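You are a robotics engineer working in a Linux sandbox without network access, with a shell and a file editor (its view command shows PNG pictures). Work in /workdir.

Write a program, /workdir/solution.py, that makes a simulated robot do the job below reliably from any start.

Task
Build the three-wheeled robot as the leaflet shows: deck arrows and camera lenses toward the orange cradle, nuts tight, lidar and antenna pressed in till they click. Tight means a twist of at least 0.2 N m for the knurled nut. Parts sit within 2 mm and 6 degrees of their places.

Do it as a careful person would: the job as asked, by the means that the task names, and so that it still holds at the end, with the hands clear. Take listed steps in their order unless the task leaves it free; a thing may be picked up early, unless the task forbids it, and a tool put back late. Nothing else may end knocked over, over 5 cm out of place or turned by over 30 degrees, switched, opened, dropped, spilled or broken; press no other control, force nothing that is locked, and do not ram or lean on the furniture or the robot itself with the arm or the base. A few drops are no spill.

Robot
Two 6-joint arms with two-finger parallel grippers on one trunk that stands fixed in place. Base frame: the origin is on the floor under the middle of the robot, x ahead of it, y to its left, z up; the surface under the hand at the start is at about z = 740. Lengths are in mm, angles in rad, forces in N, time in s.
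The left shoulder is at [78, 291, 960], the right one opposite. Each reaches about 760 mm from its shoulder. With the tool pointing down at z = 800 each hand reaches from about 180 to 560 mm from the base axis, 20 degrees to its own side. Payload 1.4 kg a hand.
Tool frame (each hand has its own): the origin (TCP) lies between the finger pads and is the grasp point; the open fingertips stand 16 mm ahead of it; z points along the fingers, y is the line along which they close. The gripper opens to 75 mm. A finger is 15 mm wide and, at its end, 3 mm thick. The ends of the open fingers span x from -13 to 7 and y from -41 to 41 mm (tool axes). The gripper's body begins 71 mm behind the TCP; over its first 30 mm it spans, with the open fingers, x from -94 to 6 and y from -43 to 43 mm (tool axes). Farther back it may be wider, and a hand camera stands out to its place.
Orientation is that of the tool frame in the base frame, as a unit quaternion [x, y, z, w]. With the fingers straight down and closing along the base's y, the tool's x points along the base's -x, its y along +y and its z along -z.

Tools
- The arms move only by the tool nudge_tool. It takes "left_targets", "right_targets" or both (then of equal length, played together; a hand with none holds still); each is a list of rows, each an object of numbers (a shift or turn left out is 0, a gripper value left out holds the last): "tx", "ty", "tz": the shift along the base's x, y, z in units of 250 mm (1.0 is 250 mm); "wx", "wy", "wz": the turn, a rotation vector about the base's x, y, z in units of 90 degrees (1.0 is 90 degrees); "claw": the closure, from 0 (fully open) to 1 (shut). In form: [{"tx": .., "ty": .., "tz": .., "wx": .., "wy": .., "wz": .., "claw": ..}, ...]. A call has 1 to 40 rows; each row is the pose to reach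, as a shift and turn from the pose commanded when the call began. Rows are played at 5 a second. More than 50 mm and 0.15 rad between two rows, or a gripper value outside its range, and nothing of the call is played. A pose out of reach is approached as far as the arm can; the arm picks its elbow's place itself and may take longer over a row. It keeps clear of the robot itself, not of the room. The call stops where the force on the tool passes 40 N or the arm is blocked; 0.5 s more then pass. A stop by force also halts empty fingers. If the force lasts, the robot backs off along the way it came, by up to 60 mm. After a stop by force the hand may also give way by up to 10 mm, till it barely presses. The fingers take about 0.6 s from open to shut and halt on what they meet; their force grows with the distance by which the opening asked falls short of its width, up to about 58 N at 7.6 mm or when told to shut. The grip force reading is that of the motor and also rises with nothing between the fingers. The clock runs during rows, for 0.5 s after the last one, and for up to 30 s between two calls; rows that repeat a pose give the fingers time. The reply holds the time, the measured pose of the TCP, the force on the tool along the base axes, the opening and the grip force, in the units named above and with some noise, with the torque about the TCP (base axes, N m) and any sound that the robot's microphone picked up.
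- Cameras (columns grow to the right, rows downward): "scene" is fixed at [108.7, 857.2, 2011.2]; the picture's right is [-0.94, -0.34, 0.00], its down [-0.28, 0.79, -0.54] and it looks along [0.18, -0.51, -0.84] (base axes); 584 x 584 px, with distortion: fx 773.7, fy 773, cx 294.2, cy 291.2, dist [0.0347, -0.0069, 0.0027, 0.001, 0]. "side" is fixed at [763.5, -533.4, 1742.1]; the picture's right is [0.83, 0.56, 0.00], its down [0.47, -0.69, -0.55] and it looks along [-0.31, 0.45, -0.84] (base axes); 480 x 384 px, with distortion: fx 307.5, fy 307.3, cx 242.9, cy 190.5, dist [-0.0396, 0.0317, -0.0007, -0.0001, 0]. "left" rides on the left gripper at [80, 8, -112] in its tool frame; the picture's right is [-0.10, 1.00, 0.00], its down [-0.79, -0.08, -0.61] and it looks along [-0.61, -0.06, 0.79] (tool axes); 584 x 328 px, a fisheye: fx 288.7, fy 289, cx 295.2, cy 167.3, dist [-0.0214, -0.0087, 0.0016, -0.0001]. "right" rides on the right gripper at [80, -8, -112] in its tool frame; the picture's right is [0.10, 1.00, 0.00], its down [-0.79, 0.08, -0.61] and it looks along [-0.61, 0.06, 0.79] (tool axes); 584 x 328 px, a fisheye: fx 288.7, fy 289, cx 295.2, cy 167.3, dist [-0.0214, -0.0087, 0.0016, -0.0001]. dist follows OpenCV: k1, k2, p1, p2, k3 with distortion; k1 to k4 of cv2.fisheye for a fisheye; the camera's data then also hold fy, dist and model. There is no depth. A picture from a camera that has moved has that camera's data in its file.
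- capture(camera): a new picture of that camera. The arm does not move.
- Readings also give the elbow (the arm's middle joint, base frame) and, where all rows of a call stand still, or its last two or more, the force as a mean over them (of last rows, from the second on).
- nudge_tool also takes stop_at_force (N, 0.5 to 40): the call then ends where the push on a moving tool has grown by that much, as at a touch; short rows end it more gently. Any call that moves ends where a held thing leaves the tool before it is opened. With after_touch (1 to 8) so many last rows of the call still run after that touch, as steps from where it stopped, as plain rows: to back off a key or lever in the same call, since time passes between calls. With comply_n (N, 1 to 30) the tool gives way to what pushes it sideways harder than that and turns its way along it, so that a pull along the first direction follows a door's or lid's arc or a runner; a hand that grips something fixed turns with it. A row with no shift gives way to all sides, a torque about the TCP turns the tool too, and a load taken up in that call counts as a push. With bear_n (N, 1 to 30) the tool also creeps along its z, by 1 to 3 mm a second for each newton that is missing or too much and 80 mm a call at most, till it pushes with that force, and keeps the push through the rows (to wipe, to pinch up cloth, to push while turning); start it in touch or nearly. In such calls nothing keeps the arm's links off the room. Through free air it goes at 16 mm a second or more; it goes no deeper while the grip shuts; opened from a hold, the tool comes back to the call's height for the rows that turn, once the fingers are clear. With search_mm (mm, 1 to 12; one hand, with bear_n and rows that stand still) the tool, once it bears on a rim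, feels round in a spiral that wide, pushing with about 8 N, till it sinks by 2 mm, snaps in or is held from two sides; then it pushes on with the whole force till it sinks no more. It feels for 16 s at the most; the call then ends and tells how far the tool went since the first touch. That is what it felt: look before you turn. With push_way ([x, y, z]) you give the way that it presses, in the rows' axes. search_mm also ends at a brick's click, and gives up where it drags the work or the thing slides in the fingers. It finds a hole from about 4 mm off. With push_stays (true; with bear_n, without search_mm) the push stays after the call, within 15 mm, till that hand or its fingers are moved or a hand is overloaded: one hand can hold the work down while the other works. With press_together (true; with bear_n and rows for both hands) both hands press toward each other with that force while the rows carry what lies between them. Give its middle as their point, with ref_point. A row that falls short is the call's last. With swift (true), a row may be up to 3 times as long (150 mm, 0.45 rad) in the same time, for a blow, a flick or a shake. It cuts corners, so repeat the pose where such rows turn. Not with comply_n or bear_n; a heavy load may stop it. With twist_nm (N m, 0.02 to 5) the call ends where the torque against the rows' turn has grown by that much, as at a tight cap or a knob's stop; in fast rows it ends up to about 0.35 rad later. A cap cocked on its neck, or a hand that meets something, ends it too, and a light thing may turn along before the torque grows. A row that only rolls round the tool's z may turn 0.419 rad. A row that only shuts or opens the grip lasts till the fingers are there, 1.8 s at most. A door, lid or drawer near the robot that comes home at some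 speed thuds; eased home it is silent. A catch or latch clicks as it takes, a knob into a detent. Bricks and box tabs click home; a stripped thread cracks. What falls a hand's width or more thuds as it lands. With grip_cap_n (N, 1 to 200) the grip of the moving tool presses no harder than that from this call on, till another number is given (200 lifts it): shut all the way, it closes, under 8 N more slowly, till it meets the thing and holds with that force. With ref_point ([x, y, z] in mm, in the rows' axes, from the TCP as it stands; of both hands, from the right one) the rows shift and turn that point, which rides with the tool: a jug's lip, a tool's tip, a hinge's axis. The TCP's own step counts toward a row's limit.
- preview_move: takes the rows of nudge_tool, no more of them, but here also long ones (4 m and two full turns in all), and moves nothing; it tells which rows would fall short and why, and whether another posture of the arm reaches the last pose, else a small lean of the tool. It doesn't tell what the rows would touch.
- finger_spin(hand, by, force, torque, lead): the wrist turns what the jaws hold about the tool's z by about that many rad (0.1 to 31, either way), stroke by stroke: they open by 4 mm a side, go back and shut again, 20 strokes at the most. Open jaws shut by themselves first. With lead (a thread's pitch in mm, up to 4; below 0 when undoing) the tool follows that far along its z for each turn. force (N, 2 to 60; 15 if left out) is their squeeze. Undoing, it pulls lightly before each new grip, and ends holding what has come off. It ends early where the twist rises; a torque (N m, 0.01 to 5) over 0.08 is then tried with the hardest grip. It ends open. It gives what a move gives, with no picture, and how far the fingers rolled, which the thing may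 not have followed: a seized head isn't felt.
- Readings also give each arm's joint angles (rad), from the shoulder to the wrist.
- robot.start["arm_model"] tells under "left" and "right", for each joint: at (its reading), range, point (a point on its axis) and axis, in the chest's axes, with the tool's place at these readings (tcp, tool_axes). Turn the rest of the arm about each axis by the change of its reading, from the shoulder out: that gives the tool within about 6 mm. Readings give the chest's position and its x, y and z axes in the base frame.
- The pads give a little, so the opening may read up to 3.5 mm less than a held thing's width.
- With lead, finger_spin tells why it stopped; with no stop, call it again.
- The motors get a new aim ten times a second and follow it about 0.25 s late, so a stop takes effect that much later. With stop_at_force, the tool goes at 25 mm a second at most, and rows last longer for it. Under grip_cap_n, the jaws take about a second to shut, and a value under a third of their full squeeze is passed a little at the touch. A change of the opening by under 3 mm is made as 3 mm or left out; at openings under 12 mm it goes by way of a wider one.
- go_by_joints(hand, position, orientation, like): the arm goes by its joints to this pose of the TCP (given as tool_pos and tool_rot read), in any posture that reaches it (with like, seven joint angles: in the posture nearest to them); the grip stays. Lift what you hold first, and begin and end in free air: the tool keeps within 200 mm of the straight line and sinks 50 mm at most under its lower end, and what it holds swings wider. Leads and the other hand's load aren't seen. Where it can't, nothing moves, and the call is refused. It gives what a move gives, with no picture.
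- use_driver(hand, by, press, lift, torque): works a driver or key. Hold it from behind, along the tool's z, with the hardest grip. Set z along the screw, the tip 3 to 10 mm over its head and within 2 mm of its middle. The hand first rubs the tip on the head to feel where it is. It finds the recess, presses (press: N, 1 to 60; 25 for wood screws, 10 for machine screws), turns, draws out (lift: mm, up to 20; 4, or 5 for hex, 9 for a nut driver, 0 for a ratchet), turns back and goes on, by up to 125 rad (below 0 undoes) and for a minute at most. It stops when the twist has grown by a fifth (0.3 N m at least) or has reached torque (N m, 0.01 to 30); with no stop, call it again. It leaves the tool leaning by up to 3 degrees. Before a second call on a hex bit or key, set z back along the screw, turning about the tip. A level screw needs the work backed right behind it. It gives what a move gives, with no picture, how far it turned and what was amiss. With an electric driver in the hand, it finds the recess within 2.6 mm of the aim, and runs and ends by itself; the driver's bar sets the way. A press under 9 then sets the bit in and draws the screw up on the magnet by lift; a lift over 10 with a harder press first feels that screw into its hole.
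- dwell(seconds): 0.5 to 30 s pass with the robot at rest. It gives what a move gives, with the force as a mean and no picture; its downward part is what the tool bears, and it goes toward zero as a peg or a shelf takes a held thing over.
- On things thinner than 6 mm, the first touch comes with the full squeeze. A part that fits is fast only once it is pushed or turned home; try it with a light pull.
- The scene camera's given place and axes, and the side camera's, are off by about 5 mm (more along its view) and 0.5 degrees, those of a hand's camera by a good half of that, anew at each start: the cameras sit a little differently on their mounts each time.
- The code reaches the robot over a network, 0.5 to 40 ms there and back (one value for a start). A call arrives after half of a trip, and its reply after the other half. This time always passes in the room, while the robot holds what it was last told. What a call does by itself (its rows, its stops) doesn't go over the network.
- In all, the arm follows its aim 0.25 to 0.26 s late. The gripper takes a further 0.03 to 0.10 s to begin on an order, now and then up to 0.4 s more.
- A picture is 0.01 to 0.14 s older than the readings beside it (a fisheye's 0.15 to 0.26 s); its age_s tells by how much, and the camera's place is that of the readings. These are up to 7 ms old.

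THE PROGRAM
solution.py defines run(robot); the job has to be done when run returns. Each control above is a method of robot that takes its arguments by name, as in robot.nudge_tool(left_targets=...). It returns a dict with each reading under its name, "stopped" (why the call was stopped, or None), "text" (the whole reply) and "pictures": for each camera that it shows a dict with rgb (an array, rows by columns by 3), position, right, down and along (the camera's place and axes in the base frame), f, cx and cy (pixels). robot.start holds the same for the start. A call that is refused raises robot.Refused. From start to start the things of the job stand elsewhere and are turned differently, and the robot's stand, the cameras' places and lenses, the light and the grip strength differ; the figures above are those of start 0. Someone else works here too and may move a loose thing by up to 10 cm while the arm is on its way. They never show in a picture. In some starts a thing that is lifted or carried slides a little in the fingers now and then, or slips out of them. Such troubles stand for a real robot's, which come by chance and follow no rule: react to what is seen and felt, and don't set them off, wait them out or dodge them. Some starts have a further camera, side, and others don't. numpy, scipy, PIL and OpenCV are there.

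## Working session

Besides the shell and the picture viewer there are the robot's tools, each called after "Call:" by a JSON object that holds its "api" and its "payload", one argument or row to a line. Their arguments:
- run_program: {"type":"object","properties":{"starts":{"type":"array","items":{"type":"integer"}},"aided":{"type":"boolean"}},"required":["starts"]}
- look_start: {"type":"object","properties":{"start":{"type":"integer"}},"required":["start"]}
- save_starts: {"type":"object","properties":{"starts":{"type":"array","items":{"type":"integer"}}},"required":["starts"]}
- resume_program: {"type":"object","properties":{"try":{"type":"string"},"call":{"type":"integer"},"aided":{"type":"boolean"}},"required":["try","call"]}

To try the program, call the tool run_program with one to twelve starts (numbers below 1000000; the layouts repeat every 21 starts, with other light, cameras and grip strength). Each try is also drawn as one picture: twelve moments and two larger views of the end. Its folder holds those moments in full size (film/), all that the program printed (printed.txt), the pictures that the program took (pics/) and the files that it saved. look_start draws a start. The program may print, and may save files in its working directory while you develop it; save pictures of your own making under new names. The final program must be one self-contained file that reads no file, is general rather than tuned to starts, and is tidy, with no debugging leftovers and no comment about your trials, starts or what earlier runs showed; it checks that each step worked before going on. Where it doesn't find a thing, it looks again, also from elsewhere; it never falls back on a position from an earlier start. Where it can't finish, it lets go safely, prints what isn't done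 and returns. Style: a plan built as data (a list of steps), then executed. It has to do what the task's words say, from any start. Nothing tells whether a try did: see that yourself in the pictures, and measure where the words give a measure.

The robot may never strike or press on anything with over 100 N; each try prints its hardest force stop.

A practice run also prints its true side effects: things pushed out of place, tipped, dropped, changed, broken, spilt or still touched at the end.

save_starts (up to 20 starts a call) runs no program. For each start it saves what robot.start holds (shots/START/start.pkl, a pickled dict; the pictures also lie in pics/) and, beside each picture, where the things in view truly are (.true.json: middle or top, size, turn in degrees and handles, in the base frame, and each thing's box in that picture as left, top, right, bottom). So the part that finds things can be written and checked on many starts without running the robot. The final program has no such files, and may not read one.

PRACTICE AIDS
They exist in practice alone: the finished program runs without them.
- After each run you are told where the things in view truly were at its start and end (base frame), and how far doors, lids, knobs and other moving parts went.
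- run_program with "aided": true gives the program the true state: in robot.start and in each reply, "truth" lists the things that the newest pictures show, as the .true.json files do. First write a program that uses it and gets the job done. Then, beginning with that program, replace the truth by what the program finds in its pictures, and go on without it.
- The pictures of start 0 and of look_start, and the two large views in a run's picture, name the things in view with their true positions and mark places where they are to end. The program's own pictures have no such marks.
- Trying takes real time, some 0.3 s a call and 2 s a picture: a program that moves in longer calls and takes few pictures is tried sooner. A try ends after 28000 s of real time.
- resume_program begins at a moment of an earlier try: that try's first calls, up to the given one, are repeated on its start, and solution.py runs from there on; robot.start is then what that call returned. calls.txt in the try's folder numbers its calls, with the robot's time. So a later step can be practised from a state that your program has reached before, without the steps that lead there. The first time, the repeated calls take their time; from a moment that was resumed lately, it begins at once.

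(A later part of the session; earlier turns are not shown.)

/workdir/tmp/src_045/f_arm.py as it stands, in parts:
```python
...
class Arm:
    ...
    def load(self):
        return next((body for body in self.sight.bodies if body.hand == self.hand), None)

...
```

```bash
cd /workdir && cat src/d_vision.py
```

```text
# ---------------------------------------------------------------- pictures

class Picture:
    """One picture with its lens, and with what the arms hid from it."""

    def __init__(self, camera, data):
        self.camera, self.rgb = camera, np.asarray(data["rgb"])
        self.focal = np.array([data["f"], data.get("fy", data["f"])])
        self.centre = np.array([data["cx"], data["cy"]])
        self.fisheye = data.get("model") == "fisheye"
        self.dist = np.asarray(data.get("dist", np.zeros(5)), float)
        u, _, v = np.linalg.svd(np.array([data["right"], data["down"], data["along"]], float).T)
        self.read_pose = pose(u @ v, data["position"])
        self.size = np.array(self.rgb.shape[1::-1])
        self.tones = self.posture = None
        self.fingers, self.hands, self.links = [], [], np.zeros((0, 4))

    def balance(self, bench_colour):
        """Works out the tones. Where the light is too much for the camera, it is taken to be white."""
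        raw = self.rgb.astype(np.float32)
        whites, clipped = raw / bench_colour / WHITE, np.clip((raw - 238) / 12, 0, 1)
        whites += clipped * (np.maximum(whites.max(2), clipped.min(2))[..., None] - whites)
        self.tones = cv2.GaussianBlur((whites * WHITE @ TO_TONES).astype(np.float32), (0, 0), 0.6)

    def pixels(self, points):
        """Pixels of points that are given in the camera's frame."""
        k = self.dist
        if self.fisheye:
            off = np.hypot(points[..., 0], points[..., 1]) + 1e-9
            angle = np.minimum(np.arctan2(off, points[..., 2]), 1.4)
            flat = points[..., :2] * (angle * np.polyval([*k[3::-1], 1], angle ** 2) / off)[..., None]
        else:
            x, y = (np.clip(points[..., i] / np.maximum(points[..., 2], 1e-3), -1.3, 1.3) for i in (0, 1))
            r2 = x * x + y * y
            gain = np.polyval([k[4], k[1], k[0], 1], r2)
            flat = np.stack([x * gain + 2 * k[2] * x * y + k[3] * (r2 + 2 * x * x),
                             y * gain + k[2] * (r2 + 2 * y * y) + 2 * k[3] * x * y], -1)
        return flat * self.focal + self.centre

    def rays(self, pixels):
        matrix = np.array([[self.focal[0], 0, self.centre[0]], [0, self.focal[1], self.centre[1]], [0, 0, 1]])
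        undo = cv2.fisheye.undistortPoints if self.fisheye else cv2.undistortPoints
        flat = undo(np.ascontiguousarray(pixels, float).reshape(-1, 1, 2), matrix, self.dist)[:, 0]
        return unit(np.c_[flat, np.ones(len(flat))])

    def shows(self, pixels, border=3, vignette=True):
        inside = ((pixels > border) & (pixels < self.size - 1 - border)).all(-1)
        if self.fisheye and vignette:
            inside &= norm((pixels - self.centre) / self.focal, axis=-1) < 0.98
        return inside


def sample(image, pixels):
    """The image's values at a two-dimensional array of pixels."""
    pixels = np.asarray(pixels, np.float32)
    return cv2.remap(image, pixels[..., 0], pixels[..., 1], cv2.INTER_LINEAR, borderMode=cv2.BORDER_REPLICATE)


def explained(seen, expected, material):
    """Like likeness, but a face may also lie in shadow, or something unknown may cover it."""
    plain = (material == MATERIAL["bench"]) | (material == MATERIAL["fixture"])
    dimmed = expected - np.where(plain, 0.24, 0.45)[..., None].astype(np.float32) * np.array([1, 0, 0], np.float32)
    shadow = np.where(plain, MATERIAL["shadow"], material)
    anything = 2.6 - 8 * (abs(seen[..., 1]) + abs(seen[..., 2])).clip(0, 0.3)
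    return np.maximum(np.maximum(likeness(seen, expected, material), likeness(seen, dimmed, shadow) - 1), anything)


# ---------------------------------------------------------------- what is known, and how well

# How far the joints truly are from their readings, as mean and spread in degrees: a fixed zero, sag for
# each N m of load, play against the last motion, and a rest that follows no rule.
JOINT_ERRORS = {
    "zero": ((0, 0, 0, 0, 0, 0), (0.6, 0.7, 0.8, 3.3, 2.2, 2.6)),
    "sag": ((0, 0.03, 0, 0.7, 1.0, 0), (0, 0.04, 0.08, 0.3, 0.6, 0)),
    "play": ((-0.15, -0.04, -0.03, -0.25, -0.1, -0.25), (0.07, 0.07, 0.07, 0.2, 0.1, 0.15)),
    "rest": ((0, 0, 0, 0, 0, 0), (0.08, 0.08, 0.1, 0.25, 0.15, 0.15)),
}
# How far an arm's base may be from its place, and its upper arm from its length.
BUILD_ERRORS = {"base": spread(11, 9, 3.5, 0.4, 0.5, 0.1), "length": spread(2.5, 0, 0, 0, 0, 0)}
EDGE_COUNT, EDGE_NOISE = 30, 0.45
GRAIN = 0.65  # Close up, edges are measured in steps of this length, and not in pixels.


class Belief:
    """A Kalman filter over named blocks of six numbers, each a pose or a plain vector."""

    def __init__(self):
        self.values, self.slots, self.cov = {}, {}, np.zeros((0, 0))

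    def copy(self):
        twin = Belief()
        twin.values, twin.slots, twin.cov = dict(self.values), dict(self.slots), self.cov.copy()
        return twin

    def span(self, name):
        return slice(6 * self.slots[name], 6 * self.slots[name] + 6)

    def put(self, name, value, cov, follows=None):
        """(Re)defines a block whose error is noise of this covariance plus a linear map of other blocks' errors."""
        if name not in self.slots:
            self.slots[name] = min(set(range(len(self.slots) + 1)) - set(self.slots.values()))
            self.cov = np.pad(self.cov, (0, max(0, 6 * self.slots[name] + 6 - len(self.cov))))
        mapping = self.matrix(follows or {})
        cross, span = mapping @ self.cov, self.span(name)
        self.cov[span], self.cov[:, span] = cross, cross.T
        self.cov[span, span] = cross @ mapping.T + cov
        self.values[name] = value

    def loosen(self, name, cov):
        self.cov[self.span(name), self.span(name)] += cov

    def drop(self, name):
        self.slots.pop(name, None)
        self.values.pop(name, None)

    def matrix(self, parts):
        out = np.zeros((6, len(self.cov)))
        for name, part in parts.items():
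            out[:, self.span(name)] += part
        return out

    def observe(self, matrix, surprise, noise):
        """Takes in a measurement of a linear map of the error."""
        cross = self.cov @ matrix.T
        gain = cross @ np.linalg.inv(matrix @ cross + noise)
        self.values = self.stepped(self.values, gain @ surprise)
        self.cov -= gain @ cross.T

    def stepped(self, values, step):
        return {name: twisted(value, step[self.span(name)]) if value.ndim == 2 else value + step[self.span(name)]
                for name, value in values.items()}


@dataclass(eq=False)
class Body:
    """A rigid thing. Its pose is a block of the belief, in the base frame or in that of the hand that holds it."""
    kind: str
    shape: Shape
    hand: str = None
    seated: bool = False

    @property
    def name(self):
        return KINDS[self.kind].name


@dataclass
class Posture:
    """An arm as it was read, and the factors by which the blocks of its error model turn its joints."""
    hand: str
    joints: np.ndarray
    tool: np.ndarray
    factors: dict


@dataclass
class Edges:
    """Points on a body's visible edges, with the edges found across each of them in a picture."""
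    index: np.ndarray
    pixels: np.ndarray
    normals: np.ndarray
    slopes: np.ndarray
    steps: np.ndarray
    filters: np.ndarray
    trust: np.ndarray
    offsets: np.ndarray = None
    scores: np.ndarray = None


class Sight:
    """Keeps the belief about arms, cameras and bodies, and corrects it from pictures."""

    def __init__(self):
        self.belief, self.bodies, self.postures, self.openings = Belief(), [], {}, {}
        self.bench_colours, self.station = {}, shift(470, 0, BENCH)
        self.random = np.random.default_rng(1)
        self.fingers = {}
        for hand in HANDS:
            for block, (mean, sigma) in JOINT_ERRORS.items():
                self.belief.put((hand, block), radians(mean), np.diag(radians(sigma) ** 2))
            self.belief.put((hand, "base"), pose(at=arm_base(hand)) @ turn("y", radians(-0.85)), BUILD_ERRORS["base"])
            self.belief.put((hand, "length"), np.zeros(6), BUILD_ERRORS["length"])
            self.belief.put((hand, "mount"), np.eye(4), spread(1.8, 1.8, 3.5, 0.25, 0.25, 0.25))
            self.fingers[hand] = [Body(kind, SHAPES[kind], hand) for kind in ("finger+", "finger-", "palm")]
        self.add("trunk", np.eye(4), np.zeros((6, 6)))

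    # ---- arms and cameras

    def read(self, hand, joints, opening):
        """Takes in an arm's readings. The part of its error that follows no rule fades as its joints move."""
        old = self.postures.get(hand)
        play = np.zeros(6)
        if old:
            travel = joints - old.joints
            travel *= abs(travel) > 0.0015
            play = np.clip(old.factors[hand, "play"] + travel / 0.004, -1, 1)
            keep = np.exp(-abs(travel) / 0.25 - norm(travel) / 1.0 - 0.05 * (travel != 0))
            block = hand, "rest"
            self.belief.put(block, self.belief.values[block] * keep,
                            np.diag(radians(JOINT_ERRORS["rest"][1]) ** 2 * (1 - keep ** 2)), {block: np.diag(keep)})
        self.postures[hand] = Posture(hand, joints, tool_at(hand, joints), self.factors(hand, joints, play))
        self.openings[hand] = opening
        for body, side in zip(self.fingers[hand], (0.5, -0.5, 0)):
            self.belief.put(body, shift(y=side * opening), spread(0.1, 0.3, 0.1, 0.02, 0.02, 0.02))

    @staticmethod
    def factors(hand, joints, play):
        return {(hand, "zero"): np.ones(6), (hand, "sag"): gravity_load(hand, joints),
                (hand, "play"): play, (hand, "rest"): np.ones(6)}

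    def joint_error(self, factors):
        return sum(self.belief.values[block] * factor for block, factor in factors.items())

    def take(self, camera, data):
        picture = Picture(camera, data)
        if camera in HANDS:
            now = self.postures[camera]
            rest = camera, "rest"
            self.belief.put(picture, self.belief.values[rest], np.diag(radians([0.02] * 6) ** 2), {rest: np.eye(6)})
            factors = {picture if block == rest else block: factor for block, factor in now.factors.items()}
            picture.posture = Posture(camera, now.joints, picture.read_pose, factors)
            picture.fingers = [(body.shape, inverse(picture.read_pose) @ now.tool @ self.belief.values[body])
                               for body in self.fingers[camera]]
        elif camera not in self.belief.values:
            self.belief.put(camera, np.eye(4), spread(5, 5, 8, 0.5, 0.5, 0.5))
        others = [hand for hand in HANDS if hand != camera]
        picture.hands = [(body.shape, self.where(body)) for hand in others for body in self.fingers[hand]]
        picture.links = np.vstack([link_balls(hand, self.joints(hand)) for hand in others])
        picture.balance(self.bench_colour(picture))
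        return picture

    def bench_colour(self, picture):
        pixels = np.stack(np.meshgrid(*(np.arange(6, n, 12) for n in picture.size)), -1).reshape(-1, 2)
        pixels = pixels[picture.shows(pixels)]
        _, material, _ = self.cast(picture, picture.rays(pixels))
        colours = picture.rgb[pixels[:, 1], pixels[:, 0]][material == MATERIAL["bench"]].astype(float)
        if len(colours) > 40:
            level = colours.sum(1)
            middling = (level >= np.percentile(level, 35)) & (level <= np.percentile(level, 70))
            self.bench_colours[picture.camera] = np.median(colours[middling], axis=0) + 1
        return self.bench_colours.get(picture.camera, np.full(3, 125.0))

    def true_frame(self, posture, local=np.eye(4)):
        """Where a frame that rides on the tool truly is, and how that depends on the blocks."""
        hand, joints, longer = posture.hand, posture.joints + self.joint_error(posture.factors), self.longer(posture.hand)
        frame, stand = tool_at(hand, joints, longer) @ inverse(tool_at(hand, posture.joints)) @ posture.tool, self.stand(hand)
        slopes = twist_axes(stand) @ jacobian(hand, joints, (frame @ local)[:3, 3], longer)
        parts = {block: slopes * factor for block, factor in posture.factors.items()}
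        parts[hand, "base"] = twist_at((stand @ frame @ local - self.belief.values[hand, "base"])[:3, 3])
        parts[hand, "length"] = np.pad((turn("z", joints[0]) @ turn("y", joints[1]))[:3, 2:3], ((0, 3), (0, 5)))
        return stand @ frame, parts

    def doubt(self, hand, share):
        """Takes back this share of what has been learnt about the arm."""
        for block, cov in {**BUILD_ERRORS, "zero": np.diag(radians(JOINT_ERRORS["zero"][1]) ** 2)}.items():
            self.belief.loosen((hand, block), share * cov)

    def longer(self, hand):
        return self.belief.values[hand, "length"][0]

    def stand(self, hand):
        """Takes poses from where the arm should stand to where it does."""
        return self.belief.values[hand, "base"] @ pose(at=-arm_base(hand))

    def joints(self, hand):
        """The arm's true joint angles."""
        return self.postures[hand].joints + self.joint_error(self.postures[hand].factors)

    def linked(self, thing):
        """Pose of a body or of a picture's camera in the base frame, and its slopes by the blocks."""
        if isinstance(thing, Picture):
            block = (thing.camera, "mount") if thing.posture else thing.camera
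            local = self.belief.values[block]
            parent, parts = self.true_frame(thing.posture, local) if thing.posture else (thing.read_pose, {})
        else:
            block, local = thing, self.belief.values[thing]
            parent, parts = self.true_frame(self.postures[thing.hand], local) if thing.hand else (np.eye(4), {})
        return parent @ local, {**parts, block: twist_axes(parent)}

    def where(self, thing):
        return self.linked(thing)[0]

    def tool(self, hand):
        return self.true_frame(self.postures[hand])[0]

    def relation(self, body, other):
        """Matrix from the belief's error to the body's twist against another thing, about the body's origin."""
        (frame, parts), (other_frame, other_parts) = self.linked(body), self.linked(other)
        offset = frame[:3, 3] - other_frame[:3, 3]
        return self.belief.matrix(parts) - twist_at(offset) @ self.belief.matrix(other_parts)

    # ---- bodies

    def add(self, kind, frame, cov, follows=None):
        body = Body(kind, SHAPES[kind])
        self.bodies.append(body)
        self.belief.put(body, frame, cov, follows)
        return body

    def forget(self, thing):
        self.belief.drop(thing)
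        if thing in self.bodies:
            self.bodies.remove(thing)

    def attach(self, body, hand, grasp):
        """The pads centre a part and turn it square to them; along them it stays as it was."""
        slip = twist_between(np.eye(4), inverse(self.tool(hand)) @ self.where(body) @ grasp) * (1, 0, 1, 0, 1, 0)
        body.hand = hand
        self.belief.put(body, twisted(np.eye(4), slip) @ inverse(grasp), np.zeros((6, 6)))
        self.loosen_grip(body, spread(1.2, 0.4, 1.2, 1.5, 2, 1.5))

    def loosen_grip(self, body, cov):
        lever = twist_at(self.belief.values[body][:3, 3])
        self.belief.loosen(body, lever @ cov @ lever.T)

    def release(self, body, cov):
        frame, parts = self.linked(body)
        body.hand = None
        self.belief.put(body, frame, cov, parts)

    def tie(self, body, base, frame, cov):
        """Takes the body to be at this frame, give or take the covariance, and to share the errors of the base."""
        base_frame, parts = self.linked(base)
        lever = twist_at(frame[:3, 3] - base_frame[:3, 3])
        self.belief.put(body, frame, cov, {block: lever @ part for block, part in parts.items()})

    def nudge(self, bodies, step, cov):
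        """Takes these bodies to have moved as one by this step, give or take a twist about the first."""
        origin, levers = self.where(bodies[0])[:3, 3], np.zeros((len(self.belief.cov), 6))
        for body in bodies:
            levers[self.belief.span(body)] = twist_at(self.where(body)[:3, 3] - origin)
            self.belief.values[body] = pose(at=step) @ self.belief.values[body]
        self.belief.cov += levers @ cov @ levers.T

    def on_bench(self, points, margin=5):
        spot = carry(inverse(self.station), points)[..., :2]
        return ((spot > BENCH_AREA[0] + margin) & (spot < BENCH_AREA[1] - margin)).all(-1)

    def cast(self, picture, rays, skip=None):
        """Depth, material and normal that each ray of the picture should meet."""
        camera = self.where(picture)
        origin, ways = camera[:3, 3], rays @ camera[:3, :3].T
        depth = np.where(ways[:, 2] < -0.01, (BENCH - origin[2]) / np.minimum(ways[:, 2], -0.01), 1e5)
        spots = origin + ways * depth[:, None]
        beside_trunk = (spots[:, 0] < 205) & (abs(spots[:, 1]) < 460)
        material = np.select([~self.on_bench(spots), beside_trunk], [MATERIAL["unknown"], MATERIAL["gloom"]], MATERIAL["bench"])
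        normal = np.tile(UP, (len(rays), 1))
        toward = picture.links[:, :3] - origin
        along = ways @ toward.T
        covered = (((toward ** 2).sum(1) - along ** 2 < (picture.links[:, 3] + 12) ** 2) & (along > 0)).any(1)
        depth[covered], material[covered] = 1, MATERIAL["unknown"]
        scene = [(body.shape, self.where(body)) for body in self.bodies if body is not skip] + picture.hands
        if picture.posture:
            unmounted = camera @ inverse(self.belief.values[picture.camera, "mount"])
            scene += [(shape, unmounted @ local) for shape, local in picture.fingers]
        for shape, frame in scene:
            toward = carry(frame, shape.middle) - origin
            along = ways @ toward
            aimed = np.flatnonzero((toward @ toward - along ** 2 < shape.radius ** 2) & (along > -shape.radius))
            for near in (aimed[first:first + 2000] for first in range(0, len(aimed), 2000)):
                far, stuff, facing = shape.hit(carry(inverse(frame), origin), ways[near] @ frame[:3, :3])
                closer = far < depth[near]
                near = near[closer]
                depth[near], material[near], normal[near] = far[closer], stuff[closer], facing[closer] @ frame[:3, :3].T
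        return depth, material, normal

    def presence(self, picture, body):
        """How much better the picture's colours agree with the body than with its absence, and over how many pixels."""
        shape, frame, camera = body.shape, self.where(body), self.where(picture)
        relative = inverse(camera) @ frame
        points = carry(relative, shape.skin)
        rays, depth, pixels = unit(points), norm(points, axis=1), picture.pixels(points)
        facing = -(shape.skin_normals @ relative[:3, :3].T * rays).sum(1)
        seen = np.flatnonzero((facing > 0.1) & picture.shows(pixels))
        if len(seen):
            seen = seen[self.cast(picture, rays[seen])[0] > depth[seen] - 2]
        if not len(seen):
            return 0.0, 0.0
        found = shades(sample(picture.tones, pixels[None, seen])[0])
        _, behind, normal = self.cast(picture, rays[seen], body)
        material = shape.skin_materials[seen]
        gain = (likeness(found, shades(lit(material, shape.skin_normals[seen] @ frame[2, :3])), material)
                - explained(found, shades(lit(behind, normal[:, 2])), behind))
        area = shape.skin_areas()[seen] * facing[seen] * (picture.focal[0] / depth[seen]) ** 2
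        return np.clip(gain, -4, 6) @ area / area.sum(), area.sum()

    # ---- fitting a body to a picture

    def edges(self, picture, body, most=320):
        """The body's edges that the picture should show, with the step in tones that is expected across each."""
        shape, frame, camera = body.shape, self.where(body), self.where(picture)
        relative = inverse(camera) @ frame
        toward = shape.edge_points - inverse(relative)[:3, 3]
        front = [(faces * toward).sum(1) < 0 for faces in shape.edge_faces]
        index = np.flatnonzero(np.where(shape.edge_round, front[0] != front[1], front[0] | front[1]))
        points = carry(relative, shape.edge_points[index])
        pixels = picture.pixels(points)
        ways = picture.pixels(points + 0.2 * shape.edge_ways[index] @ relative[:3, :3].T) - pixels
        seen = np.flatnonzero(picture.shows(pixels) & (norm(ways, axis=1) * norm(points, axis=1) > 0.05 * picture.focal[0]))
        grain = np.clip(GRAIN * picture.focal[0] / norm(points, axis=1), 1, 3)[:, None]
        cells = np.c_[pixels[seen] // (2.5 * np.median(grain)), np.arctan2(ways[seen, 1], ways[seen, 0]) % np.pi // 0.8]
        seen = seen[np.unique(cells, axis=0, return_index=True)[1]]
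        seen = self.random.permutation(seen)[:3 * most]
        if len(seen):
            seen = seen[self.cast(picture, unit(points[seen]))[0] > norm(points[seen], axis=1) - 0.7][:int(1.4 * most)]
        if len(seen) < 6:
            return None
        index, points, pixels, grain = index[seen], points[seen], pixels[seen], grain[seen]
        normals = unit(ways[seen])[:, ::-1] * (1, -1) * grain
        beside = pixels + np.array([-1.6, -0.3, 0.3, 1.6])[:, None, None] * normals
        depth, material, facing = (a.reshape(4, len(seen), *a.shape[1:]) for a in self.cast(picture, picture.rays(beside)))
        tones = lit(material, facing[..., 2])
        steps = tones[2] - tones[1]
        varies = np.hypot(*(MATERIAL_TABLE[material[1:3], 3] * tones[1:3, :, 0] + 0.05))
        filters = steps / np.c_[varies, [0.12] * len(seen), [0.12] * len(seen)] ** 2
        trust = np.sqrt((filters * steps).sum(1))
        real = (material[1] != material[2]) | ((facing[1] * facing[2]).sum(1) < 0.8) | (abs(depth[1] - depth[2]) > 6)
        clutter = norm(tones[0] - tones[1], axis=1) + norm(tones[3] - tones[2], axis=1)
        usable = real & (clutter < 0.6 * norm(steps, axis=1) + 0.05)
        gripper = material == MATERIAL["gripper"]
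        usable &= gripper[1] != gripper[2] if body.kind.startswith("finger") else ~gripper.any(0)
        gradient = np.stack([(picture.pixels(points + 0.1 * way) - pixels) * 10 for way in camera[:3, :3]], -1)
        gradient = (gradient * normals[..., None]).sum(1) / grain ** 2
        slopes = np.c_[gradient, np.cross(carry(camera, points) - frame[:3, 3], gradient)]
        keep = np.flatnonzero(usable)[:most]
        if len(keep) < 6:
            return None
        return Edges(*(a[keep] for a in (index, pixels, normals, slopes, steps, filters, trust)))

    @staticmethod
    def search(picture, edges, reach):
        """Finds the likeliest few edges across each point."""
        offsets = np.arange(-reach - 1.5, reach + 1.6, 0.5)
        line = edges.pixels[:, None] + offsets[:, None] * edges.normals[:, None]
        along = (edges.normals[:, ::-1] * (1, -1))[:, None]
        profile = sum(sample(picture.tones, line + k * along) for k in (-1, 0, 1)) / 3
        change = profile[:, 4:] - profile[:, :-4]
        sure = edges.trust > 0.9
        expected = np.maximum((edges.filters * edges.steps).sum(1), 1e-6)
        response = np.where(sure[:, None], (change * edges.filters[:, None]).sum(2) / (0.5 * expected[:, None]),
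                            abs(change[..., 0]) / 0.2)
        before, middle, after = response[:, :-2], response[:, 1:-1], response[:, 2:]
        peak = (middle > before) & (middle >= after) & (middle > 0.12) & picture.shows(line[:, 3:-3], 1)
        exact = offsets[3:-3] + 0.25 * (after - before) / np.maximum(2 * middle - before - after, 1e-6)
        score = np.where(peak, np.tanh(1.6 * middle), 0)
        best = np.argsort(-score / (1 + (exact / (1.5 * reach)) ** 2), axis=1)[:, :3 if reach < 8 else 5]
        edges.offsets = np.clip(np.take_along_axis(exact, best, 1), -99, 99)
        edges.scores = np.take_along_axis(score, best, 1)

    def match(self, edges, cov, reach):
        """The twist that best lays the edges on those found: information, its gradient and the share matched."""
        weight = np.clip(edges.trust / 2, 0.25, 1)
        weight *= min(1, EDGE_COUNT / weight.sum())
        root = np.linalg.cholesky(cov)
        slopes = edges.slopes @ root

        def agree(guesses, width):
            misses = edges.offsets - (guesses @ slopes.T)[..., None]
            fits = edges.scores / (1 + (misses / width) ** 2) ** 2
            best = fits.argmax(-1)[..., None]
            fits, misses = (np.take_along_axis(a, best, -1)[..., 0] for a in (fits, misses))
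            return fits * weight, misses, 2 * fits @ weight - (guesses ** 2).sum(1) / 2

        guesses = np.zeros((1, 6))
        if reach > 6:
            tried = self.random.normal(size=(40 * int(reach), 6))
            guesses = np.vstack([guesses, tried[np.argsort(-agree(tried, max(2, reach / 6))[2])[:int(reach)]]])
        for width in np.r_[np.geomspace(max(2.5, reach / 5), 1.3, 8), 1.3, 1.3]:
            fits, misses, _ = agree(guesses, width)
            fits = fits / (EDGE_NOISE * width / 1.3) ** 2
            guesses = guesses + np.linalg.solve(np.einsum("gn,ni,nj->gij", fits, slopes, slopes, optimize=True) + np.eye(6),
                                                ((fits * misses) @ slopes - guesses)[..., None])[..., 0]
        fits, misses, merit = agree(guesses, 1.3)
        best = merit.argmax()
        share = agree(guesses[best:best + 1], 2.0)[0].sum() / weight.sum()
        weighted = edges.slopes.T * fits[best] / EDGE_NOISE ** 2
        return weighted @ edges.slopes, weighted @ (misses[best] + slopes @ guesses[best]), share

    def fit(self, picture, body, least=0.45):
        """Corrects the belief by the body's edges in the picture, if at least that share of them is found.

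        Gives the share, 0 if it is less, and None where the picture shows too little of the body.
        """
        belief = self.belief
        prior, step, slack = belief.values, np.zeros(len(belief.cov)), np.inf
        for _ in range(5):
            edges = self.edges(picture, body)
            if edges is None:
                belief.values = prior
                return None
            relation = self.relation(body, picture)
            cross = belief.cov @ relation.T
            cov, done = relation @ cross + spread(0.02, 0.02, 0.02, 0.01, 0.01, 0.01), relation @ step
            unsure = np.sqrt(np.percentile(((edges.slopes @ cov) * edges.slopes).sum(1), 80))
            if min(slack, unsure) > 7:
                step, slack = cross @ np.linalg.solve(cov, Canvas(self, picture, body).align(self, body, cov)), 4
                belief.values = belief.stepped(prior, step)
                continue
            slack = min(slack, unsure)
            reach = np.ceil(2.8 * slack + 2.5)
            self.search(picture, edges, reach)
            information, gradient, share = self.match(edges, cov * (slack / unsure) ** 2, reach)
            gain = cross @ np.linalg.inv(np.eye(6) + information @ cov)
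            step, slack = gain @ (gradient + information @ done), 1.2
            belief.values = belief.stepped(prior, step)
            if np.percentile(abs(edges.slopes @ (relation @ step - done)), 90) < 1.2:
                break
        if not body.kind.startswith("finger"): note("   fit", picture.camera, body.kind, share, len(edges.index), self.presence(picture, body), "moved", relation @ step * np.repeat([1, 57.3], 3), "sd", np.sqrt(np.diag(cov)) * np.repeat([1, 57.3], 3))  #dbg
        if share < least:
            belief.values = prior
            return 0.0
        belief.cov -= gain @ information @ cross.T
        belief.cov = (belief.cov + belief.cov.T) / 2
        return share
```

```bash
cd /workdir && free -m; grep -h "gripped" runs/045_*/notes.txt | awk '{print $5, $4}' | sort -n | awk '{s[$1]+=$2; n[$1]++} END {for (k in s) print k, s[k]/n[k], n[k]}' | sort -n; python - <<'E'
import json,glob
f=glob.glob('shots/*/pics/*scene.true.json')[0]
for t in json.load(open(f)) if isinstance(json.load(open(f)),list) else json.load(open(f))['things']: print(t['name'],t['size'])
E
cat n; W=200 ./n 045_start283 "  rub\|checkpoint\|doubt\|TEXT" | awk '/STEP 18/{p=1} p' | head -120
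```

```text
               total        used        free      shared  buff/cache   available
Mem:            3984         262        3818          13          55        3722
Swap:              0           0           0
2.30 2.15 2
8.30 8.92 10
14 13.5117 60
22.60 23.2077 13
26.20 25.5533 30
33.00 33.0857 7
35.10 35.5815 27
35.30 35.34 10
37.00 36.62 10
40.40 40.05 2
42.40 42.3273 11
46.20 48.51 10
54.00 52.8944 18
55.20 54.93 10
62.40 62 1
64.60 65.1 2
71.00 71.4 2
drive unit [93.0, 54.0, 54.0]
drive unit [93.0, 54.0, 54.0]
drive unit [93.0, 54.0, 54.0]
short spacer [15.0, 15.0, 30.0]
short spacer [15.0, 15.0, 30.0]
short spacer [15.0, 15.0, 30.0]
long spacer [15.0, 15.0, 50.0]
long spacer [15.0, 15.0, 50.0]
long spacer [15.0, 15.0, 50.0]
lower deck [172.0, 172.0, 17.0]
upper deck [172.0, 172.0, 18.0]
robot battery [72.0, 36.0, 30.0]
robot computer [56.0, 34.0, 22.0]
stereo camera [66.0, 24.0, 28.0]
knurled nut [27.0, 27.0, 17.0]
knurled nut [27.0, 27.0, 17.0]
#!/bin/bash
# n [run] [grep -v pattern]: short notes of a run
d=$(ls -d /workdir/runs/${1:-}* | tail -1); echo $d; grep -v " fit \|candidate\|found ${2:+\\|$2}" $d/notes.txt | sed 's/  */ /g' | cut -c1-${W:-200}
[1186 4112s] === STEP 18 stereo
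[1189 4115s] face -1.00 -0.16 0.81 [-173.34 -9.28 123.87]
[1189 4116s] plan stereo direct 1.12 best 1.12 pick 0.29 seat 0.54
[1189 4116s] move right 22.60 True [472.87 83.3 858.44] [ -3.43 22.21 160.03 -40.98 37.63 33.71] [ 33.88 44.17 76.55 22.85 -41.11 -40.23]
[1196 4124s] pick miss [ 1.44 0.15 0.04 0.23 0.23 -0.04] above 21.10 opening 38.60
[1198 4125s] gripped 23.30 22.60 50.00
[1201 4130s] see (0.88) 2.87 0.83
[1201 4130s] see (0.84) 5.51 0.74
[1201 4130s] see (0.85) 3.69 0.79
[1205 4142s] see (0.45) 1.07 0.43
[1205 4142s] see (0.62) 8.00 0.49
[1205 4143s] see (0.00) 0.00 0.30
[1207 4148s] hover [-4.4 -0.42 10.25 -1.19 3.82 -0.3 ]
[1210 4151s] see (0.59 0.42) 1.90 0.49
[1210 4151s] see (0.44 0.55) 2.13 0.47
[1210 4152s] see (0.55 0.45) 1.90 0.47
[1210 4152s] see (0.77 0.61) 6.62 0.59
[1210 4152s] see (0.00 0.78) 6.31 0.52
[1210 4153s] see (0.78 0.49) 6.15 0.57
[1211 4156s] approach [-2.95 -0.2 4.44 -1.64 4.02 0. ] lean [-1.3 4.1 0. ]
[1228 4269s] see (0.59 0.64) 0.68 0.60
[1228 4269s] see (0.73 0.68) 1.10 0.69
[1228 4269s] see (0.78 0.75) 1.53 0.74
[1228 4269s] see (0.74 0.67) 1.23 0.69
[1228 4270s] see (0.00 0.71) 1.51 0.55
[1228 4270s] see (0.73 0.68) 1.22 0.68
[1228 4270s] missed [-0.96 0.17 -1.18 -0.59 5.46 0.45]
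[1232 4287s] see (0.57 0.71) 0.63 0.64
[1232 4287s] see (0.77 0.52) 0.74 0.66
[1232 4287s] see (0.57 0.72) 0.69 0.64
[1232 4287s] see (0.78 0.50) 0.78 0.65
[1232 4288s] see (0.00 0.79) 0.73 0.62
[1232 4289s] see (0.79 0.50) 0.88 0.66
[1233 4291s] hover [-5.69 1.29 10.31 -1.32 4.15 0.12]
[1236 4294s] see (0.76 0.77) 0.50 0.76
[1236 4294s] see (0.76 0.75) 0.51 0.75
[1236 4294s] see (0.77 0.78) 0.63 0.76
[1236 4294s] see (0.76 0.75) 0.67 0.75
[1236 4295s] see (0.00 0.74) 0.84 0.59
[1236 4295s] see (0.74 0.74) 0.82 0.73
[1237 4298s] approach [ 0.47 -1.49 8.7 -0.87 3.52 -0.16] lean [-1.33 4.09 0. ]
[1253 4398s] see (0.76 0.69) 0.40 0.72
[1253 4398s] see (0.72 0.67) 0.24 0.69
[1253 4398s] see (0.76 0.69) 0.46 0.72
[1253 4398s] see (0.72 0.66) 0.28 0.69
[1253 4399s] see (0.83 0.43) 5.82 0.59
[1253 4399s] see (0.77 0.80) 0.34 0.78
[1253 4399s] missed [-0.75 0.17 -0.66 -1.79 5.01 0.18]
[1257 4422s] see (0.60 0.70) 0.60 0.64
[1257 4422s] see (0.66 0.58) 0.59 0.61
[1257 4422s] see (0.58 0.71) 1.75 0.63
[1257 4423s] see (0.66 0.59) 0.86 0.61
[1257 4423s] see (0.51 0.00) 33.12 0.18
[1257 4424s] see (0.71 0.55) 1.17 0.62
[1258 4434s] hover [-7.99 -2.06 9.25 -1.51 4.15 -0.31]
[1261 4437s] see (0.73 0.79) 0.79 0.75
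[1261 4437s] see (0.79 0.67) 0.50 0.73
[1261 4437s] see (0.76 0.78) 0.85 0.76
[1261 4437s] see (0.79 0.67) 0.50 0.73
[1261 4438s] see (0.00 0.79) 0.97 0.62
[1261 4439s] see (0.77 0.72) 0.74 0.74
[1262 4442s] approach [-4.02 -1.59 4.19 -1.38 4.27 0.06] lean [-1.33 4.09 0. ]
[1282 4578s] see (0.67 0.68) 0.91 0.66
[1282 4579s] see (0.75 0.66) 0.63 0.70
[1282 4579s] see (0.89 0.68) 1.22 0.78
[1282 4579s] see (0.76 0.79) 0.87 0.76
[1282 4579s] see (0.77 0.00) 6.50 0.51
[1282 4579s] see (0.73 0.70) 0.99 0.70
[1282 4579s] missed [-0.86 0.63 -1.71 -0.03 6.37 0.25]
[1286 4595s] see (0.53 0.73) 0.62 0.63
[1286 4595s] see (0.77 0.54) 0.66 0.66
[1286 4595s] see (0.57 0.74) 0.90 0.65
[1286 4595s] see (0.79 0.49) 1.00 0.66
[1286 4596s] see (0.00 0.78) 1.40 0.61
[1286 4596s] see (0.79 0.58) 2.33 0.66
[1287 4599s] hover [-7.03 -0.47 9.81 -1.11 4.4 -0.08]
[1290 4601s] see (0.60 0.71) 0.28 0.65
[1290 4601s] see (0.79 0.62) 0.90 0.70
[1290 4602s] see (0.61 0.00) 5.46 0.41
[1290 4602s] see (0.80 0.63) 1.22 0.70
[1290 4602s] see (0.00 0.77) 1.19 0.60
[1290 4603s] see (0.76 0.67) 1.15 0.70
[1291 4606s] approach [-1.97 0.01 4.52 -1.57 3.94 -0.18] lean [-1.33 4.09 0. ]
[1310 4734s] see (0.70 0.66) 0.37 0.68
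[1310 4734s] see (0.72 0.59) 0.20 0.66
[1310 4734s] see (0.75 0.69) 0.37 0.72
[1310 4734s] see (0.73 0.83) 1.33 0.76
[1310 4734s] see (0.73 0.76) 0.79 0.73
[1310 4735s] see (0.77 0.67) 1.17 0.71
[1310 4735s] missed [-0.61 0.2 -1.92 -0.37 6.58 -0.37]
[1314 4751s] see (0.54 0.70) 0.45 0.62
[1314 4751s] see (0.75 0.51) 0.25 0.65
[1314 4751s] see (0.55 0.53) 3.29 0.49
[1314 4751s] see (0.76 0.52) 1.27 0.65
[1314 4752s] see (0.00 0.75) 1.06 0.59
[1314 4753s] see (0.77 0.46) 1.77 0.62
[1314 4753s] TROUBLE the stereo camera does not go into its seat 
[1319 4761s] see (0.61) 0.58 0.60
[1319 4761s] see (0.66) 5.86 0.56
[1319 4762s] see (0.00) 0.00 0.30
[1322 4770s] see (0.90) 1.93 0.87
[1324 4773s] set down [-1.75 1.63 -0.15 0.33 0.47 0.02]
[1329 4779s] plan stereo direct 1.93 best 1.93 pick 0.82 seat 0.53
[1329 4779s] move right 22.60 True [471.37 84.09 858.46] [60.61 49.49 93.24 36.93 51.62 88.4 ] [ 33.83 43.71 77.86 21.97 -41.06 -40.19]
[1337 4785s] pick miss [ 1.5 0.01 1.08 -0.15 0.11 0.11] above 23.53 opening 38.60
[1339 4786s] gripped 23.10 22.60 50.00
[1342 4790s] see (0.90) 2.77 0.85
[1342 4790s] see (0.90) 3.02 0.85
[1342 4790s] see (0.95) 6.38 0.84
[1345 4800s] see (0.83) 0.78 0.82
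[1345 4800s] see (0.86) 1.98 0.83
[1345 4801s] see (0.53) 34.97 0.28
[1346 4803s] hover [-6.32 1.72 9.47 -1.19 4.14 0.07]
[1348 4805s] see (0.62) 2.05 0.59
[1348 4805s] see (0.63) 3.32 0.57
[1348 4805s] see (0.00) 0.00 0.30
[1349 4809s] approach [-1.69 -0.46 6.57 -0.82 3.75 0.06] lean [-1.33 4.09 0. ]
[1357 4851s] see (0.50) 2.93 0.45
[1357 4851s] see (0.63) 5.58 0.54
[1357 4852s] see (0.49) 35.34 0.24
```

```bash
cd /workdir && for d in runs/04[2-5]_*; do [ -f $d/notes.txt ] && awk -v d=$d '/STEP 18/{p=1} p&&/ move /{w=w" "$5} p&&/missed/{m++} p&&/TROUBLE/{t++} p&&/ verify /{v=$0} p&&/  rub/{r++} END{if(p) print d,w,"missed",m+0,"trouble",t+0,"rubs",r+0,substr(v,1,90)}' $d/notes.txt | sed 's/  */ /g'; done
```

```text
runs/042_start256 22.60 missed 0 trouble 0 rubs 3 [1137 3300s] verify 0.53 [-0.16 0.46 0.58 -0.79 1.49 0.53] 0.55 [-0.9 0.54 0.83 -0.
runs/042_start261 22.60 22.60 missed 1 trouble 1 rubs 27 [2150 5496s] verify 0.61 [-0.29 0.81 1.2 -0.26 -0.16 0.87] 0.67 [-0.65 0.96 1.16 -0.
runs/042_start265 22.60 22.60 missed 0 trouble 1 rubs 4 [1774 4972s] verify 0.74 [-0.4 0.79 1.13 -0.69 0.52 -0.2 ] 0.74 [-0.44 0.86 1.2 -0.
runs/042_start269 22.60 missed 0 trouble 0 rubs 7 [1048 2809s] verify 0.73 [-0.21 -0.02 0.8 -0.95 0.95 0.15] 0.74 [-0.23 -0.06 0.86 -0.
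runs/042_start272 22.60 22.60 22.60 22.60 22.60 missed 16 trouble 4 rubs 294 [1958 6542s] verify 0.65 [-0.42 0.51 1.07 -0.39 1.2 -0.28] 0.71 [-0.37 0.49 1.02 -0.
runs/045_start274 22.60 22.60 missed 0 trouble 0 rubs 6 [1399 4504s] verify 0.70 [-1.29 0.14 1.01 0.26 1.76 0.16] 0.70 [-1.65 0.16 1.05 0.
runs/045_start275 22.60 missed 0 trouble 0 rubs 7 [1152 3876s] verify 0.69 [-0.62 1. 0.75 -0.34 1.37 0.75] 0.76 [-0.81 1.06 0.79 -0.
runs/045_start277 22.60 missed 0 trouble 0 rubs 4 [1078 3681s] verify 0.55 [-0.57 0.75 0.76 -0.38 2.17 0.53] 0.54 [-0.83 0.79 0.77 -0.
runs/045_start278 22.60 missed 0 trouble 0 rubs 7 [1180 3807s] verify 0.58 [-0.04 -0.36 1.09 -0.93 1.08 -0.34] 0.58 [-0.29 -0.41 1.19 -0.
runs/045_start280 22.60 missed 0 trouble 0 rubs 3 [1251 3990s] verify 0.57 [-1.27 0.09 0.96 -0.77 1.18 0.61] 0.58 [-1.71 0.09 1.07 -0.
runs/045_start282 64.60 missed 0 trouble 0 rubs 9 [1259 4386s] verify 0.87 [-0.27 0.29 0.63 0.03 1.3 -0.17] 0.87 [-0.37 0.32 0.67 0.
runs/045_start283 22.60 22.60 22.60 22.60 22.60 missed 9 trouble 3 rubs 140 [1592 5799s] verify 0.47 [ 0.74 -0.25 -0.16 0.4 1. 0.48] 0.47 [0.36 0.02 0.2 0.4 1
runs/045_start286 22.60 22.60 missed 0 trouble 1 rubs 8 [1273 4330s] verify 0.74 [-1.22 0.24 0.87 -0.04 2.09 -0.4 ] 0.74 [-1.55 0.26 0.91 0.
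runs/045_start288 64.60 missed 0 trouble 0 rubs 7 [1295 4699s] verify 0.81 [-0.28 0.5 0.54 0.35 1.35 0.63] 0.81 [-0.38 0.54 0.57 0.
runs/045_start291 22.60 missed 0 trouble 0 rubs 5 [1162 3639s] verify 0.67 [-0.97 0.5 0.81 -0.57 0.75 -0.15] 0.68 [-1.2 0.49 0.89 -0.
```

```bash
cd /workdir && cat tmp/pics.py; cat tmp/rp5.py; for s in 282 288 274; do W=140 ./n 045_start$s "  rub\|checkpoint\|doubt\|TEXT" | awk '/STEP 18/{p=1} p' | grep "see\|verify\|face" | awk '{print $1}' | uniq | tr '\n' ' '; echo; done
```

```text
# pics.py RUN scale cols idx... : pictures of a tape by call number (resumed runs: offset by base)
exec(open('/workdir/dev/dv.py').read())
import re
run=sys.argv[1]; sc=float(sys.argv[2]); cols=int(sys.argv[3]); L=tape(run)
base=int(re.match(r'\[(\d+)',open(rundir(run)+'/notes.txt').read())[1]); base=base if base>20 else 0
caps=[i+base for i,e in enumerate(L) if e[0]=='capture']
want=[]
for a in sys.argv[4:]:
    lo,_,hi=a.partition('-'); want+=[c for c in caps if int(lo)<=c<=int(hi or lo)]
ims=[]
for c in want:
    cam=L[c-base][1]['camera']; im=L[c-base][2]['pictures'][cam]['rgb']
    im=cv2.resize((255*(im/255.)**.75).astype(np.uint8),None,fx=sc,fy=sc,interpolation=cv2.INTER_CUBIC); cv2.putText(im,f'{c} {cam}',(4,14),0,.5,(255,255,0),1); ims.append(im)
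print(want); sheet(ims,cols)
"""rp5.py RUN checkpoint stop step SRC calls... : replays, and draws the step's part + base in the given pictures (cropped), as believed after each see"""
import sys,glob,re
SRC=sys.argv[5]
exec(open('/workdir/dev/dv.py').read().replace("'/workdir/src/*.py'","SRC+'/*.py'")); ECHO=False
run,cp,stop,k=sys.argv[1],int(sys.argv[2]),int(sys.argv[3]),int(sys.argv[4]); want=[int(a) for a in sys.argv[6:]]
L=tape(run); R=Replay(L,cp,stop); eyes=state(run,cp); eyes.rig.robot=R; H=Hands(eyes); S=eyes.sight
ims=[]; shots={}
orig=Eyes.shoot
def shoot(self,camera):
    p=orig(self,camera); shots[R.i]=p; return p
Eyes.shoot=shoot
def flush():
    for i in list(shots):
        p=shots.pop(i)
        if i in want and p in eyes.album:
            b=[b for b in S.bodies if b.kind==PLAN[k].kind and not b.seated] or [b for b in S.bodies if b.kind==PLAN[k].kind]
            b=min(b,key=lambda b:norm((S.where(b)-H.seat_frame(PLAN[k]))[:3,3]))
            c=carry(inverse(S.where(p)),carry(S.where(b),b.shape.middle)); px=p.pixels(c[None])[0]
            sc=int(np.clip(norm(c)/float(os.environ.get('Z',35)),3,9))
            for bodies in ([],[b]+eyes.parts(PLAN[k].base)):
                im=draw(S,p,bodies,sc,''); x,y=((px+.5)*sc).astype(int); x=np.clip(x,450,im.shape[1]-450); y=np.clip(y,300,im.shape[0]-300)
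                im=im[y-300:y+300,x-450:x+450].copy(); cv2.putText(im,f'{i} {p.camera}',(4,14),0,.5,(255,255,0),1); ims.append(im)
for name in ('see','verify'):
    def wrap(f):
        def g(self,*a,**kw):
            try: return f(self,*a,**kw)
            finally: flush()
        return g
    setattr(Hands,name,wrap(getattr(Hands,name)))
try: H.place(PLAN[k])
except Replay.End: pass
sheet(ims,2)
[1218 [1231 [1234 [1239 [1253 [1259 
[1257 [1269 [1272 [1277 [1289 [1295 
[1336 [1349 [1352 [1373 [1376 [1381 [1392 [1399 
```

```bash
cd /workdir && W=140 ./n 045_start282 "  rub\|checkpoint\|doubt\|TEXT" | awk '/STEP 18/{p=1} p' | head -8; cp=$(grep "STEP 18" runs/045_start282/notes.txt | sed 's/\[\([0-9]*\).*/\1/'); time Z=16 timeout 500 python tmp/rp5.py 045_282 $cp 1260 18 /workdir/tmp/src_045 1231 1238 1239 1258 1259
```

```text
[1215 4265s] === STEP 18 stereo
[1218 4269s] face 1.00 0.94 0.75 [159.55 5.35 140.43]
[1218 4269s] plan stereo direct 2.27 best 2.27 pick 0.28 seat 0.83
[1218 4269s] move right 64.60 True [524.56 33.59 858.24] [ 5.66 34.85 137.26 -44.07 2.01 1.7 ] [42.11 43.55 78.83 14.6 32.22 30. ]
[1226 4277s] pick miss [ 1.22 -1.04 -0.07 0.19 0.32 0.13] above 20.89 opening 75.00
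[1228 4278s] gripped 65.10 64.60 56.40
[1231 4282s] see (0.89) 1.53 0.86
[1234 4289s] see (0.90) 0.56 0.89
real	0m7.508s
user	0m7.161s
sys	0m0.330s
```

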